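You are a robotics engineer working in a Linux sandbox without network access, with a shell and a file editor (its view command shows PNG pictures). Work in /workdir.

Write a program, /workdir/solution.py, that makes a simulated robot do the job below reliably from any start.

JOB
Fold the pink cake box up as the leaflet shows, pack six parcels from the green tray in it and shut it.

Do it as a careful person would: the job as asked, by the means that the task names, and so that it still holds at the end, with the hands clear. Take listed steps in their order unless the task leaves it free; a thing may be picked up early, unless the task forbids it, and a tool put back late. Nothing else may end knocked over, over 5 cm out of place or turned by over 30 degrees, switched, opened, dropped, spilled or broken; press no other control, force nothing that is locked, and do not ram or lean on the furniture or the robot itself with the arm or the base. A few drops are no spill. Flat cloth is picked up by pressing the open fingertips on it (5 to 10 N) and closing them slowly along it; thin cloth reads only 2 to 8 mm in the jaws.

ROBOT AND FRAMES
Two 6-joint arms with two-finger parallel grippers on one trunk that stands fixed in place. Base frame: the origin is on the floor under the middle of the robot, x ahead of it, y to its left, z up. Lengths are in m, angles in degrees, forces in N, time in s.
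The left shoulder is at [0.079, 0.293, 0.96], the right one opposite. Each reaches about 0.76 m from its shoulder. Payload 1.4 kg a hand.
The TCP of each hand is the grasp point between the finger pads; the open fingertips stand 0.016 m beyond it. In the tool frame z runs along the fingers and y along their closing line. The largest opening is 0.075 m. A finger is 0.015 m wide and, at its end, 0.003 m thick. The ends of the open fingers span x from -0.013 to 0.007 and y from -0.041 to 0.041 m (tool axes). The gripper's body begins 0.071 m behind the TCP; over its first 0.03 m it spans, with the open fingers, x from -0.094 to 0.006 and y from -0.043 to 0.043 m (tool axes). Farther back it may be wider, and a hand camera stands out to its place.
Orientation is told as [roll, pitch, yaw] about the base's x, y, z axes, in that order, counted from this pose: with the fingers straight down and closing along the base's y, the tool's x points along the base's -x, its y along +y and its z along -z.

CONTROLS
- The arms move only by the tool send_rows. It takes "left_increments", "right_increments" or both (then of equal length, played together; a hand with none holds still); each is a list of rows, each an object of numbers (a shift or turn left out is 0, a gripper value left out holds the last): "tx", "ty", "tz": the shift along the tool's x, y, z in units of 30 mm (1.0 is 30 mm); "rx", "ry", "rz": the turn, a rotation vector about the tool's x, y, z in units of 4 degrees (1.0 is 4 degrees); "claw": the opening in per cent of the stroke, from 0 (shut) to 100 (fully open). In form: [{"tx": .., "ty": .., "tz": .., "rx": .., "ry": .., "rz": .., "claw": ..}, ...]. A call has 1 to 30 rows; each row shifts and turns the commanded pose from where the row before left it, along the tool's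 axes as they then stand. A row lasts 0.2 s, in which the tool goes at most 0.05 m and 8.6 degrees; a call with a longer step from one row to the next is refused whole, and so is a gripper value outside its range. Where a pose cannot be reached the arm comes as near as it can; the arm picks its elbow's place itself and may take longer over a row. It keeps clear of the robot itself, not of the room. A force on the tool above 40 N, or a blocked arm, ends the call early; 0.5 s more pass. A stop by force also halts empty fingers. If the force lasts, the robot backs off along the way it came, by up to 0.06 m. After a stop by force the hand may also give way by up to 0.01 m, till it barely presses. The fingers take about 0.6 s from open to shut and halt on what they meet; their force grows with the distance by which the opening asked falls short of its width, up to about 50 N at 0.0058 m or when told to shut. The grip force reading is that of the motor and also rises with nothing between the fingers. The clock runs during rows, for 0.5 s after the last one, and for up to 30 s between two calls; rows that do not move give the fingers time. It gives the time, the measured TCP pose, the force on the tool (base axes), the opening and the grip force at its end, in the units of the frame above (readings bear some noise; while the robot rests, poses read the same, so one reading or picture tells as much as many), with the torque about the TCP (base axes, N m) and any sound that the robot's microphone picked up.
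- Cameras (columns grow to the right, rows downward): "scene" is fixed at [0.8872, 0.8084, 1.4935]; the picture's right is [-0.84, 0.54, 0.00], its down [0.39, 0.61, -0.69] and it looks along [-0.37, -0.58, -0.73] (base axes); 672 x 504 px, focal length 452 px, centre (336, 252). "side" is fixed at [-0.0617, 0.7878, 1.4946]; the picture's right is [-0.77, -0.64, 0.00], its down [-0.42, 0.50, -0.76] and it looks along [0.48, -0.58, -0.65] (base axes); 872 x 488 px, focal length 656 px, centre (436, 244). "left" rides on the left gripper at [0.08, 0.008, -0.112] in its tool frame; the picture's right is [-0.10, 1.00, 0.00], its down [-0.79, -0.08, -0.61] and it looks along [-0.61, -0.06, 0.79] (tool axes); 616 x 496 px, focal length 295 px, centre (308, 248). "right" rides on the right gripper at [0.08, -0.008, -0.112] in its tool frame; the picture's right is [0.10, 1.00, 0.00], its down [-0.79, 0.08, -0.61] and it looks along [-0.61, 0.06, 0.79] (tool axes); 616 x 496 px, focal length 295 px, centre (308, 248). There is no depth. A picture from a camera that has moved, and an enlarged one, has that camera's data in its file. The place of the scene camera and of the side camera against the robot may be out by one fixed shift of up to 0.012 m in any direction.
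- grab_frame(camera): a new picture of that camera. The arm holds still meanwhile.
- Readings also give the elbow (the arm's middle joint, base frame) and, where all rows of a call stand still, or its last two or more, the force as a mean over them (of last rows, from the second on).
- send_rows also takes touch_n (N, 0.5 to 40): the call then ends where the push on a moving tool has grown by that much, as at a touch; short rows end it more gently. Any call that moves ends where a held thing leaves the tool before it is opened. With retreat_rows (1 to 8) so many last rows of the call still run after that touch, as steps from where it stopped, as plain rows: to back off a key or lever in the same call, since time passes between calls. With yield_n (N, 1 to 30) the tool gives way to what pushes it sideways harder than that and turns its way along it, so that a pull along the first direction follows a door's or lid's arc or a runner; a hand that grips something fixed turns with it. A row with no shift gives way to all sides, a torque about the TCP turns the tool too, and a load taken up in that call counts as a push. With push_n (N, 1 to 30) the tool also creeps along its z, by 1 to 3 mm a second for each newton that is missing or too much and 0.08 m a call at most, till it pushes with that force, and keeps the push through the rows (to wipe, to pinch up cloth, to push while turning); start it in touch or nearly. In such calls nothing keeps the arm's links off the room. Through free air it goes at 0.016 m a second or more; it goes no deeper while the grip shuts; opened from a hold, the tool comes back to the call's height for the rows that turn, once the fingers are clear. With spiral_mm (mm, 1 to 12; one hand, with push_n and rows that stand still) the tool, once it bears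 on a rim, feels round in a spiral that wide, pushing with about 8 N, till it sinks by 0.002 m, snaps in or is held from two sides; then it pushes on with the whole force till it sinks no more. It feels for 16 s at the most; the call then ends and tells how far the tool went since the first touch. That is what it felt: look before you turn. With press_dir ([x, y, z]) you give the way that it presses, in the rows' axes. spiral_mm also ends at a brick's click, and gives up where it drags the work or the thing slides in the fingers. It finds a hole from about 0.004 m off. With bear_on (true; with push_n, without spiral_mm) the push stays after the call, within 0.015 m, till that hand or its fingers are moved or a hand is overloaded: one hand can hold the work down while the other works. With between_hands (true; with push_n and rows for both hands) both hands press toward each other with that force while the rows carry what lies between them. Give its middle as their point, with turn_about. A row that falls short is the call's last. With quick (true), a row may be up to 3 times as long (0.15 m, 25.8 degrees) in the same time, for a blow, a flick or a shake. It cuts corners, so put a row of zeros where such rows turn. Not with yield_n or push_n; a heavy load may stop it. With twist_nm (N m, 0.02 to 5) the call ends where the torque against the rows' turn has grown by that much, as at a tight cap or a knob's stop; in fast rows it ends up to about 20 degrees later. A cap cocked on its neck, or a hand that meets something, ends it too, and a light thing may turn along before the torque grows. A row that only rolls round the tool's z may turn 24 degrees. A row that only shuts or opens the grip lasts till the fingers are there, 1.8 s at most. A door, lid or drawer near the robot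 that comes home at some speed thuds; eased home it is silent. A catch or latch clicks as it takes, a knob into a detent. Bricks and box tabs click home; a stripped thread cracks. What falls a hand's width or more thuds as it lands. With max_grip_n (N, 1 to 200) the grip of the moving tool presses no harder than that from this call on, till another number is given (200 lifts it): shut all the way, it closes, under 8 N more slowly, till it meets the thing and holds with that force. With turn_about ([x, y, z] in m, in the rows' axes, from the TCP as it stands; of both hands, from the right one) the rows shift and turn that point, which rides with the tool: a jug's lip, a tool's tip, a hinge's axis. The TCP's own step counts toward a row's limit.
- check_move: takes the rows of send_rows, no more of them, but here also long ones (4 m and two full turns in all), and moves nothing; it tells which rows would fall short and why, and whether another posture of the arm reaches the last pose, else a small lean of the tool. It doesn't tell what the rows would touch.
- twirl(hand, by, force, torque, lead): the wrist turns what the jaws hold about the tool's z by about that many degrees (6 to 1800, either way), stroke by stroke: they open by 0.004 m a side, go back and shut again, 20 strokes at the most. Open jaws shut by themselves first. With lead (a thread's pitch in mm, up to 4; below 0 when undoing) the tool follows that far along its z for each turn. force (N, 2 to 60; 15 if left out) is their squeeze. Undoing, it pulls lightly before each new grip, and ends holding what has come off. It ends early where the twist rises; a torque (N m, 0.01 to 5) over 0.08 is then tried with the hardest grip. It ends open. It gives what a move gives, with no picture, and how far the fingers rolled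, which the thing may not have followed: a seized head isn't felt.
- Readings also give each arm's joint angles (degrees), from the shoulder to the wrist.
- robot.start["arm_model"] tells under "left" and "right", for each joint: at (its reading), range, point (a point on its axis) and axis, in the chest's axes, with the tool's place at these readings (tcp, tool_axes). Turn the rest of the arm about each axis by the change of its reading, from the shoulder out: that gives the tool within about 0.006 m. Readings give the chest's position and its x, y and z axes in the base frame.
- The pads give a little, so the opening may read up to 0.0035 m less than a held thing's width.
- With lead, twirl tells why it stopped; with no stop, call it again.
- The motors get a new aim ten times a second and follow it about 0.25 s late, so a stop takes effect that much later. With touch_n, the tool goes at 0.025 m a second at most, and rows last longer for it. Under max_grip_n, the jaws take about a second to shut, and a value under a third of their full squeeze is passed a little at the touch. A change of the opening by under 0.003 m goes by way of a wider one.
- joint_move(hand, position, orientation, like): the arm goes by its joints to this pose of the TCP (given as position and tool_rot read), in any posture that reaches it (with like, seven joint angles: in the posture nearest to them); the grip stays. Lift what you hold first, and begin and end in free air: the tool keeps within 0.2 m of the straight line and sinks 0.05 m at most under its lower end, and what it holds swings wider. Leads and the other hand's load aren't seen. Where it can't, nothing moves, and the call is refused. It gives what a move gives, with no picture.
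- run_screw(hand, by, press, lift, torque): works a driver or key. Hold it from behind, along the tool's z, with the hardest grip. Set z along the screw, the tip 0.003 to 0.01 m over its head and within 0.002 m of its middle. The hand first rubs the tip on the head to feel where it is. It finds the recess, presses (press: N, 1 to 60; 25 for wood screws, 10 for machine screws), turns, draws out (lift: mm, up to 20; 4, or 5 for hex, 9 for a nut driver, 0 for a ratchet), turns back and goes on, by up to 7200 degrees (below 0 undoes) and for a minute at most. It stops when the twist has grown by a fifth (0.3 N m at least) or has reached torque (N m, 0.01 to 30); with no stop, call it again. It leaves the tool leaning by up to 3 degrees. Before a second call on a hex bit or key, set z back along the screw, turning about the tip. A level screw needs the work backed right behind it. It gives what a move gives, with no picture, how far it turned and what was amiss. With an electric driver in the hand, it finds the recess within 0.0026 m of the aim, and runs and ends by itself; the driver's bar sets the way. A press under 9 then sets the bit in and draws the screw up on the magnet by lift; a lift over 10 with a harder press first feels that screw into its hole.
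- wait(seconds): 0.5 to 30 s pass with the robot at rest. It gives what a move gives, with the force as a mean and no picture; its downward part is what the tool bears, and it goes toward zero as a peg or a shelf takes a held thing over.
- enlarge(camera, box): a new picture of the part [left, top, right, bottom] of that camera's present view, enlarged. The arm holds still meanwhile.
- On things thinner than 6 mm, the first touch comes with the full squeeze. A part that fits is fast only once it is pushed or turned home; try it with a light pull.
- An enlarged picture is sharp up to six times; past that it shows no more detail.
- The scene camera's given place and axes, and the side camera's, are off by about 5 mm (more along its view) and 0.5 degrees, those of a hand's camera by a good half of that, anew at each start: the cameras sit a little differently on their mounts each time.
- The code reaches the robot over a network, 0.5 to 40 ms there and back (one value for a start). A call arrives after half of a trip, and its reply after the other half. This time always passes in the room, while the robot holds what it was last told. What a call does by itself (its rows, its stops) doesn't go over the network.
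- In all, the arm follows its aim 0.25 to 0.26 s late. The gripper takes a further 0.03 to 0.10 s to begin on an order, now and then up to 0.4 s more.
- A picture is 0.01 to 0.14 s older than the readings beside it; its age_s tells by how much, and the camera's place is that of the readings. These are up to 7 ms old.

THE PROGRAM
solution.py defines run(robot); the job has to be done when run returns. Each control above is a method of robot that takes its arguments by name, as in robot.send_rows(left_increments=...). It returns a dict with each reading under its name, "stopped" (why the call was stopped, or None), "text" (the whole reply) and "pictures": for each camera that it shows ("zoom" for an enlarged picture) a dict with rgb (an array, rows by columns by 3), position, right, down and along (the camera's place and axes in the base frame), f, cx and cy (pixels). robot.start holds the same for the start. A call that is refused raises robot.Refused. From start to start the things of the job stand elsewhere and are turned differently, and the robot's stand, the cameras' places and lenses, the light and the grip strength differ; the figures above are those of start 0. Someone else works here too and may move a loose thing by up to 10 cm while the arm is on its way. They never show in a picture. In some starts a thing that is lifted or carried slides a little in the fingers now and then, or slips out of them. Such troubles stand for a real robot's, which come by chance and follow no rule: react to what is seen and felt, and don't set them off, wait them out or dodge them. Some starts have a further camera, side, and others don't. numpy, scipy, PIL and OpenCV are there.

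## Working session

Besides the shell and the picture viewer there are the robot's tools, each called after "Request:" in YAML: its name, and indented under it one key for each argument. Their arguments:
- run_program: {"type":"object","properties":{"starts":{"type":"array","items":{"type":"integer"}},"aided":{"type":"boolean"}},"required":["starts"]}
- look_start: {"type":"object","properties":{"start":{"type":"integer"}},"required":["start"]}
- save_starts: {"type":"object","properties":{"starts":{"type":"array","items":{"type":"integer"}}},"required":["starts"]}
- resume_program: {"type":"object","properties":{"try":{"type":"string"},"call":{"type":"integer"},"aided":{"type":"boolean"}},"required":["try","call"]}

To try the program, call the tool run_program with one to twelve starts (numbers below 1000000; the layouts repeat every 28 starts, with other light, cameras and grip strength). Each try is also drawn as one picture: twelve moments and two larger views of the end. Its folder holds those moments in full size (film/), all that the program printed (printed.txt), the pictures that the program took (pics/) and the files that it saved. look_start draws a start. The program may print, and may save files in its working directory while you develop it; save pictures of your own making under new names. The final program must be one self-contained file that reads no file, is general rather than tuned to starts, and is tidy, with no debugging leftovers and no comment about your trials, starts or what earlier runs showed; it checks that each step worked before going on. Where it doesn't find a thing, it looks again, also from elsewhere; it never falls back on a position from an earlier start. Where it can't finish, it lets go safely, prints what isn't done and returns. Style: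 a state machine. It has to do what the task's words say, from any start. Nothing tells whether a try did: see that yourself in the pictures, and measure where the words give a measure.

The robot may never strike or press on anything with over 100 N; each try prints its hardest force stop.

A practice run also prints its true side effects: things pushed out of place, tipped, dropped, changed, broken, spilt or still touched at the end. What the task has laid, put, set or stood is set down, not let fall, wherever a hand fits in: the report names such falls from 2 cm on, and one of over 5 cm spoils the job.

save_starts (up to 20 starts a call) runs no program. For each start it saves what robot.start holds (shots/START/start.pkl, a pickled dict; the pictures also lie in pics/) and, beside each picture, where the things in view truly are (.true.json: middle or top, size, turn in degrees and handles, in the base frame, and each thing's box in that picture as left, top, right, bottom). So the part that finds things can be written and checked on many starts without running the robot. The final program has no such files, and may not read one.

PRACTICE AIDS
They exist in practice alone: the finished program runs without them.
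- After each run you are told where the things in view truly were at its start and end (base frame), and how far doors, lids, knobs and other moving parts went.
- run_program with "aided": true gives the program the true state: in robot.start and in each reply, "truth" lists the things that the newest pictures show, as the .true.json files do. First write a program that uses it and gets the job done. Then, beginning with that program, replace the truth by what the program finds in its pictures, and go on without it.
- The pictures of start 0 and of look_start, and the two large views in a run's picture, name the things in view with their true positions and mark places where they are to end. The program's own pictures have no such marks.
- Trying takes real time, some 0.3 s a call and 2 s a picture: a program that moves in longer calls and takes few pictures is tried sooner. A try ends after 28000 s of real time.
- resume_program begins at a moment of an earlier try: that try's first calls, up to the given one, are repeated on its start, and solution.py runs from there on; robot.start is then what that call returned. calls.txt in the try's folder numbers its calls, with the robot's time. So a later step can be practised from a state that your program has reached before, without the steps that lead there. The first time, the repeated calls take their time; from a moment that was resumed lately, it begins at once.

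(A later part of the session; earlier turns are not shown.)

```bash
cd /workdir && ls && wc -l src/* dev/*.py
```

```text
b
bak
build.py
dev
p
pics
rect.py
runs
sheet.py
shots
solution.py
src
start0
    62 src/1_basics.py
    91 src/2_box.py
   200 src/3_arm.py
   366 src/4_sight.py
   223 src/6_motion.py
   379 src/7_folds.py
   108 src/8_lid.py
    52 src/9_parcels.py
    25 dev/a1.py
    35 dev/a2.py
    19 dev/a3.py
    10 dev/a4.py
    19 dev/a5.py
    33 dev/a6.py
    74 dev/base.py
    49 dev/common.py
    63 dev/dev.py
    19 dev/e1.py
    20 dev/e10.py
    15 dev/e11.py
    13 dev/e12.py
     6 dev/e13.py
     7 dev/e14.py
    29 dev/e15.py
    16 dev/e16.py
    22 dev/e17.py
    29 dev/e18.py
     8 dev/e19.py
    31 dev/e2.py
    23 dev/e20.py
    17 dev/e21.py
    31 dev/e22.py
    18 dev/e3.py
    10 dev/e4.py
    26 dev/e5.py
    39 dev/e6.py
    15 dev/e7.py
    14 dev/e8.py
     4 dev/e9.py
    42 dev/fit0.py
    31 dev/lib.py
    82 dev/model.py
     3 dev/t1.py
    18 dev/t2.py
     9 dev/t3.py
     6 dev/tr.py
     7 dev/tr2.py
    80 dev/x.py
  2498 total
```

```bash
cd /workdir && cat src/1_basics.py src/2_box.py src/3_arm.py
```

```text
"""Fold the pink cake box, pack the six parcels and shut it."""
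import re
from itertools import product

import cv2
import numpy as np
from scipy.spatial.transform import Rotation

TABLE = 0.72
UP = np.array([0., 0., 1.])
FINGERS_DOWN = np.diag([-1., 1., -1.])


class Trouble(Exception):
    """A step did not turn out as it should."""


def unit(v):
    v = np.asarray(v, float)
    return v / np.linalg.norm(v)


def turn(vector):
    """Rotation matrix of a rotation vector."""
    return cv2.Rodrigues(np.asarray(vector, float))[0]


def turn_vector(matrix):
    return Rotation.from_matrix(matrix).as_rotvec()


def about(axis, degrees):
    return turn(unit(axis) * np.radians(degrees))


def nearest_rotation(matrix):
    u, _, v = np.linalg.svd(matrix)
    return u @ v


def cross(a, b):
    return a[..., [1, 2, 0]] * b[..., [2, 0, 1]] - a[..., [2, 0, 1]] * b[..., [1, 2, 0]]


def spun(vectors, axis, angles):
    """Vectors turned about a unit axis, each by its own angle."""
    cos, sin = np.cos(angles)[..., None], np.sin(angles)[..., None]
    return vectors * cos + cross(axis, vectors) * sin + axis * (vectors * axis).sum(-1, keepdims=True) * (1 - cos)


def angle_about(axis, start, end):
    """The turn about a unit axis that takes one vector toward another."""
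    return np.arctan2((cross(start, end) * axis).sum(-1), (start * end).sum(-1) - (start @ axis) * (end @ axis))


def mm(*values):
    return np.array(values, float) / 1000



def ray(degrees):
    return np.array([np.cos(np.radians(degrees)), np.sin(np.radians(degrees))])

# ---------------------------------------------------------------- the box
CARD = 0.003


def _mirror(outline):
    return [(-x, y) for x, y in outline[::-1]]


def _both(half):
    return half + _mirror(half)


def _panels():
    """name -> (parent, a point of the hinge, outward direction, outline); flat, in mm."""
    side = [(94.55, -83.2), (143.6, -83.2), (143.6, 83.2), (94.55, 83.2)]
    front_ear = [(97.5, -142), (131.7, -142), (141.7, -122.5), (141.7, -83.2), (97.5, -83.2)]
    back_ear = [(97.5, 83.2), (141.7, 83.2), (141.7, 119.7), (132, 139), (97.5, 139)]
    wing = [(90, 142), (99.5, 144.6), (107, 150), (114.8, 158.7), (123, 172), (131, 187),
            (131, 275), (90, 290.5)]
    panels = {
        'floor': (None, (0, 0), (0, 1), _both([(94.55, -86.6), (94.55, 86.6)])),
        'front': ('floor', (0, -86.6), (0, -1), _both([(96, -135.7), (96, -91), (94.55, -86.6)])),
        'rim': ('front', (0, -135.7), (0, -1), _both([(92, -142.3), (92, -135.7)])),
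        'inner': ('rim', (0, -142.3), (0, -1),
                  _both([(34.6, -188), (36, -191), (68, -191), (69.3, -188), (89.2, -188), (91.7, -142.3)])),
        'back': ('floor', (0, 86.6), (0, 1), _both([(94.5, 86.6), (94.5, 136)])),
        'lid': ('back', (0, 136), (0, 1), _both([(90.3, 136), (90.3, 298)])),
        'tuck': ('lid', (0, 298), (0, 1), _both([(85.3, 298), (74, 338)])),
    }
    for name, sign, flip in (('far', 1, list), ('near', -1, _mirror)):
        panels[name] = ('floor', (sign * 94.55, 0), (sign, 0), flip(side))
        panels[name + ' front ear'] = (name, (0, -83.2), (0, -1), flip(front_ear))
        panels[name + ' back ear'] = (name, (0, 83.2), (0, 1), flip(back_ear))
        panels[name + ' wing'] = ('lid', (sign * 90, 0), (sign, 0), flip(wing))
    return {name: (parent, np.array([*hinge, 0]) / 1000, np.array([*out, 0.]), np.array(outline) / 1000)
            for name, (parent, hinge, out, outline) in panels.items()}


PANELS = _panels()
SLOTS = [np.array(o) / 1000 for s in ([(33.8, -81.8), (33.8, -77.1), (70.3, -77.1), (70.3, -81.8)],)
         for o in (s, _mirror(s))]


def carried_by(hinges):
    """The panels that move when these creases are folded."""
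    moved = set(hinges)
    for name, (parent, *_) in PANELS.items():
        if parent in moved:
            moved.add(name)
    return moved


def inside(outline, points):
    """Which of the points lie within the polygon."""
    x, y = points[:, 0, None], points[:, 1, None]
    (x0, y0), (x1, y1) = outline.T, np.roll(outline, -1, 0).T
    crosses = ((y0 > y) != (y1 > y)) & (x < x0 + (y - y0) * (x1 - x0) / (y1 - y0 + 1e-12))
    return crosses.sum(1) % 2 == 1


def _edge_samples(spacing=0.004):
    """Points along the cut edges: their panel, place and outward normal in the flat blank."""
    owner, place, normal = [], [], []
    for index, (name, (_, _, _, outline)) in enumerate(PANELS.items()):
        for loop in [outline] + (SLOTS if name == 'floor' else []):
            for a, b in zip(loop, np.roll(loop, -1, 0)):
                count = int(np.linalg.norm(b - a) / spacing)
                out = unit([(b - a)[1], (a - b)[0]])
                for t in (np.arange(count) + 0.5) / max(count, 1):
                    point = a + t * (b - a)
                    beyond = (point + 0.0008 * out)[None]
                    if loop is not outline or not any(inside(p[3], beyond)[0] for p in PANELS.values()):
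                        owner.append(index), place.append([*point, 0]), normal.append([*out, 0])
    return np.array(owner), np.array(place), np.array(normal)


EDGE_OWNER, EDGE_PLACE, EDGE_NORMAL = _edge_samples()


def panel_frames(angles):
    """Turn and shift of each panel from the flat blank to the box's frame."""
    frames = {}
    for name, (parent, hinge, out, _) in PANELS.items():
        if parent is None:
            frames[name] = np.eye(3), np.zeros(3)
            continue
        turn, shift = frames[parent]
        fold = turn @ cv2.Rodrigues(np.array([out[1], -out[0], 0]) * np.radians(angles.get(name, 0.)))[0]
        frames[name] = fold, turn @ hinge + shift - fold @ hinge
    return frames


# ---------------------------------------------------------------- the arms
FINGERTIP = 0.016
STROKE = 0.075
TRUNK = 0.15
LINK = 0.045
JOINTS = [0, 1, 3, 4, 5, 6]
# The errors of an arm: a small turn and shift ahead of each joint, each joint's sag per N m,
# and the turn and shift of the camera on its mount.
ARM_ERRORS = 48
SAG, MOUNT = slice(36, 42), slice(42, 48)
USUAL_SAG = np.radians([0, 0.03, 0.05, 0.5, 0.6, 0])
MOTOR_GIVE = np.radians([0.17, 0.17, 0.14, 3.0, 3.0, 4.5])


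def finger_points(side, opening):
    """Corners of a finger in the tool's frame."""
    profile = mm((6, 16, 3), (-7, 16, 3), (6, -14, 8), (-33, -14, 7), (6, -53, 24), (-65, -40, 14),
                 (-94, -48, 22), (-94, -66, 22), (6, -66, 24))
    return np.array([(x, side * (opening / 2 + y), z) for x, z, thick in profile for y in (0, thick)])


def block_points(low, high):
    return mm(*[(x, y, z) for x in (low[0], high[0]) for y in (low[1], high[1]) for z in (low[2], high[2])])


PALM = block_points((-96, -45, -85), (7, 45, -63))
WRIST = block_points((-92, -30, -190), (-14, 30, -85))
STALK = block_points((-20, -20, -134), (100, 20, -98))


def _outline_points(sections, spacing):
    """Points round a body that is given by its cross-sections: z, least and most x, least and most y."""
    sections, points = np.array(sections, float), []
    for z in np.linspace(sections[0, 0], sections[-1, 0], int(np.ptp(sections[:, 0]) / spacing) + 2):
        x0, x1, y0, y1 = (np.interp(z, sections[:, 0], column) for column in sections.T[1:])
        xs, ys = (np.linspace(a, b, int((b - a) / spacing) + 2) for a, b in ((x0, x1), (y0, y1)))
        points += [(x, y, z) for x in xs for y in ys if x in (x0, x1) or y in (y0, y1) or z == sections[-1, 0]]
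    return np.array(points) / 1000


FINGER_SKIN = _outline_points([(-66, -94, 6, 0, 24), (-48, -94, 6, 0, 20), (-40, -65, 6, 0, 17), (-26, -45, 6, 0, 12),
                               (-6, -26, 6, 0, 7), (16, -7, 6, 0, 3)], 9)
BODY_SKIN = np.vstack([_outline_points([(-100, -96, 7, -55, 55), (-64, -96, 7, -55, 55)], 12),
                       _outline_points([(-225, -90, 0, -40, 40), (-100, -90, -5, -35, 35)], 18),
                       _outline_points([(-134, 0, 100, -22, 22), (-96, 0, 100, -22, 22)], 12)])


def hand_skin(opening):
    """Points all over the hand, and the gap that each should keep from other things."""
    finger = FINGER_SKIN + [0, opening / 2, 0]
    points = np.vstack([finger, finger * [1, -1, 1], BODY_SKIN])
    return points, np.clip(0.12 * (FINGERTIP - points[:, 2]) - 0.001, -0.003, 0.01)


class Arm:
    """Kinematics of one arm, as its motors read it and as it truly stands."""

    def __init__(self, name, start, errors):
        model, chest = start['arm_model'][name], np.round(start['chest position'], 3)
        self.name, self.errors = name, errors
        self.home = np.radians(model['at'])[JOINTS]
        self.limits = np.radians(model['range'])[JOINTS]
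        self.points = np.array(model['point'])[JOINTS] + chest
        self.axes = np.array([unit(a) for a in np.array(model['axis'])[JOINTS]])
        self.tcp = np.array(model['tcp']) + chest
        self.tool = nearest_rotation(np.array(model['tool_axes']).T)
        self.read(start)
        self.command = self.reading

    def error_spread(self):
        spread = np.zeros(ARM_ERRORS)
        for i, axis in enumerate(self.axes):
            spread[6 * i:6 * i + 6] = [np.radians(0.3)] * 3 + [0.0008] * 3
        spread[:6] = [np.radians(1.0)] * 3 + [0.003] * 3
        spread[SAG] = np.radians([1e-3, 0.05, 0.15, 0.3, 0.3, 0.1])
        spread[MOUNT] = [np.radians(0.35)] * 3 + [0.004] * 3
        cover = np.diag(spread ** 2)
        for i, axis in enumerate(self.axes):
            cover[6 * i:6 * i + 3, 6 * i:6 * i + 3] += np.outer(axis, axis) * np.radians(1.2 if i < 2 else 2.2) ** 2
        return cover

    def read(self, reply):
        name = self.name
        self.joints = np.radians(reply[name + '_joint angles'])[JOINTS]
        self.reading = (np.array(reply[name + '_position']),
                        Rotation.from_euler('xyz', reply[name + '_tool_rot'], degrees=True).as_matrix() @ FINGERS_DOWN)
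        self.opening = reply[name + '_grip_width']
        self.force = np.array(reply.get(name + '_mean force', reply[name + '_ft_force']))

    def chain(self, joints, errors=None):
        """TCP, tool axes, and for each joint its point, its axis and the axes of the link ahead of it."""
        links, points = np.zeros((6, 3, 3)), np.zeros((6, 3))
        axes, shift = np.eye(3), np.zeros(3)
        for i in range(6):
            links[i], points[i] = axes, axes @ self.points[i] + shift
            if errors is not None:
                points[i] += axes @ errors[6 * i + 3:6 * i + 6]
                axes = axes @ turn(errors[6 * i:6 * i + 3])
            axes = axes @ turn(self.axes[i] * (joints[i] - self.home[i]))
            shift = points[i] - axes @ self.points[i]
        return axes @ self.tcp + shift, axes @ self.tool, points, np.einsum('ijk,ik->ij', links, self.axes), links

    def weight_torques(self, joints):
        tcp, tool, points, axes, _ = self.chain(joints)
        centres = np.array([points[0], (points[1] + points[2]) / 2, (points[2] + points[3]) / 2,
                            points[4], points[5], tcp + tool @ mm(-40, 0, -100)])
        weights = 9.81 * np.array([0, 1.5, 1.0, 0.45, 0.4, 0.7])
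        levers = np.array([weights[i:] @ (centres[i:] - points[i]) for i in range(6)])
        return (cross(levers, -UP) * axes).sum(1)

    def true_chain(self, joints):
        return self.chain(joints + (USUAL_SAG + self.errors[SAG]) * self.weight_torques(joints), self.errors)

    def corrected(self, place, axes):
        """Where a frame on the hand truly is that the motors read at this place."""
        (read_tcp, read_tool), (tcp, tool) = self.chain(self.joints)[:2], self.true_chain(self.joints)[:2]
        change = tool @ read_tool.T
        return tcp + change @ (place - read_tcp), change @ axes

    @property
    def pose(self):
        return self.corrected(*self.reading)

    def reach(self, tcps, tools):
        """Rough joint readings for many poses at once, and the degrees that are left to the nearest limit."""
        (base, shoulder, elbow, wrist, side, roll), (swing, pitch, _, _, yaw, twist) = self.points, self.axes
        crossing = side + yaw * ((roll - side) @ yaw)
        hubs = tcps + tools @ ((crossing - self.tcp) @ self.tool)
        turns = np.zeros(hubs.shape[:-1] + (6,))
        turns[..., 0] = angle_about(swing, crossing - base, hubs - base)
        centres = base + spun(hubs - base, swing, -turns[..., 0])
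        ahead, across = (spun(tools @ (v @ self.tool), swing, -turns[..., 0]) for v in (twist, yaw))
        turns[..., 4] = (np.arcsin(np.clip(ahead @ pitch, -1, 1)) - np.arcsin(twist @ pitch)) * np.sign(cross(yaw, twist) @ pitch)
        bend = angle_about(pitch, spun(twist, yaw, turns[..., 4]), ahead)
        turns[..., 5] = angle_about(twist, yaw, spun(spun(across, pitch, -bend), yaw, -turns[..., 4]))
        span = centres - spun(crossing - wrist, pitch, bend) - shoulder
        upper, lower = elbow - shoulder, wrist - elbow
        cosine = ((span ** 2).sum(-1) - upper @ upper - lower @ lower) / (2 * np.linalg.norm(upper) * np.linalg.norm(lower))
        turns[..., 2] = np.arccos(np.clip(cosine, -1, 1)) - angle_about(pitch, upper, lower)
        turns[..., 1] = angle_about(pitch, upper + spun(lower, pitch, turns[..., 2]), span)
        turns[..., 3] = bend - turns[..., 1] - turns[..., 2]
        offsets = (self.errors[:36].reshape(6, 6)[:, :3] * self.axes).sum(1)
        joints = (self.home + turns - offsets + np.pi) % (2 * np.pi) - np.pi
        room = np.minimum(np.degrees(joints - self.limits[:, 0]) - [0, 0, 20, 0, 0, 0], np.degrees(self.limits[:, 1] - joints) - [0, 0, 8, 0, 0, 0])
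        return joints, np.minimum(room.min(-1), (hubs[..., 0] - TRUNK) * 500)

    def solve(self, tcp, tool, seed=None, margin=2.):
        """Joint readings that bring the hand truly to this pose, or None."""
        low, high = self.limits[:, 0] + np.radians(margin), self.limits[:, 1] - np.radians(margin)
        if seed is None:
            seed = self.reach(tcp, tool)[0]
        joints, last = np.clip(seed, low, high), np.inf
        for _ in range(40):
            place, axes, points, joint_axes, _ = self.true_chain(joints)
            miss = np.r_[tcp - place, 0.2 * turn_vector(tool @ axes.T)]
            size = np.linalg.norm(miss)
            if size < 1e-4:
                return joints
            if abs(last - size) < 2e-5:
                break
            slopes = np.vstack([cross(joint_axes, place - points).T, 0.2 * joint_axes.T])
            step = slopes.T @ np.linalg.solve(slopes @ slopes.T + 5e-5 * np.eye(6), miss)
            joints, last = np.clip(joints + step * min(1, 0.4 / np.abs(step).max()), low, high), size
        return None

    def pushing(self, joints, force, point):
        """Joint aims with which the soft arm, standing at these angles, pushes so at a point of the tool."""
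        tcp, tool, points, axes, _ = self.true_chain(joints)
        return joints + (MOTOR_GIVE + USUAL_SAG) * (cross(axes, tcp + tool @ point - points) @ force)

    def blocks(self, joints=None, opening=None):
        """The hand and forearm as blocks: middle, axes and half size."""
        tcp, tool, points = self.true_chain(self.joints if joints is None else joints)[:3]
        half = 500 * (self.opening if opening is None else opening)
        corners = [((-28, -half - 7, -8), (6, half + 7, 16)), ((-55, -half - 14, -33), (6, half + 14, -8)),
                   ((-96, -half - 24, -66), (7, half + 24, -33)), ((-96, -62, -100), (7, 62, -64)),
                   ((-90, -42, -260), (0, 42, -100)), ((0, -22, -134), (100, 22, -96))]
        blocks = [(tcp + tool @ (mm(*low) + mm(*high)) / 2, tool, (mm(*high) - mm(*low)) / 2) for low, high in corners]
        for start, end in zip(points[2:5], points[3:6]):
            axes = np.linalg.qr(np.column_stack([end - start, UP, [1, 2, 3]]))[0]
            blocks.append(((start + end) / 2, axes, np.array([np.linalg.norm(end - start) / 2, 0, 0]) + LINK))
        return blocks

    def spine(self, joints):
        """Points along the middle of the links from the elbow on."""
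        points = self.true_chain(joints)[2]
        return np.vstack([np.linspace(start, end, count) for start, end, count in zip(points[2:5], points[3:], (8, 3, 3))])

    def hand_parts(self, opening=None):
        opening = self.opening if opening is None else opening
        return [finger_points(1, opening), finger_points(-1, opening), PALM, WRIST, STALK]

    def bodies(self):
        """The arm as convex point clouds in the room, the hand's parts first."""
        tcp, tool, points = self.true_chain(self.joints)[:3]
        ball = np.vstack([np.eye(3), -np.eye(3), block_points((-600,) * 3, (600,) * 3)])
        links = [np.vstack([points[i] + 0.05 * ball, points[i + 1] + 0.05 * ball]) for i in range(1, 5)]
        return [tcp + part @ tool.T for part in self.hand_parts()] + links
```

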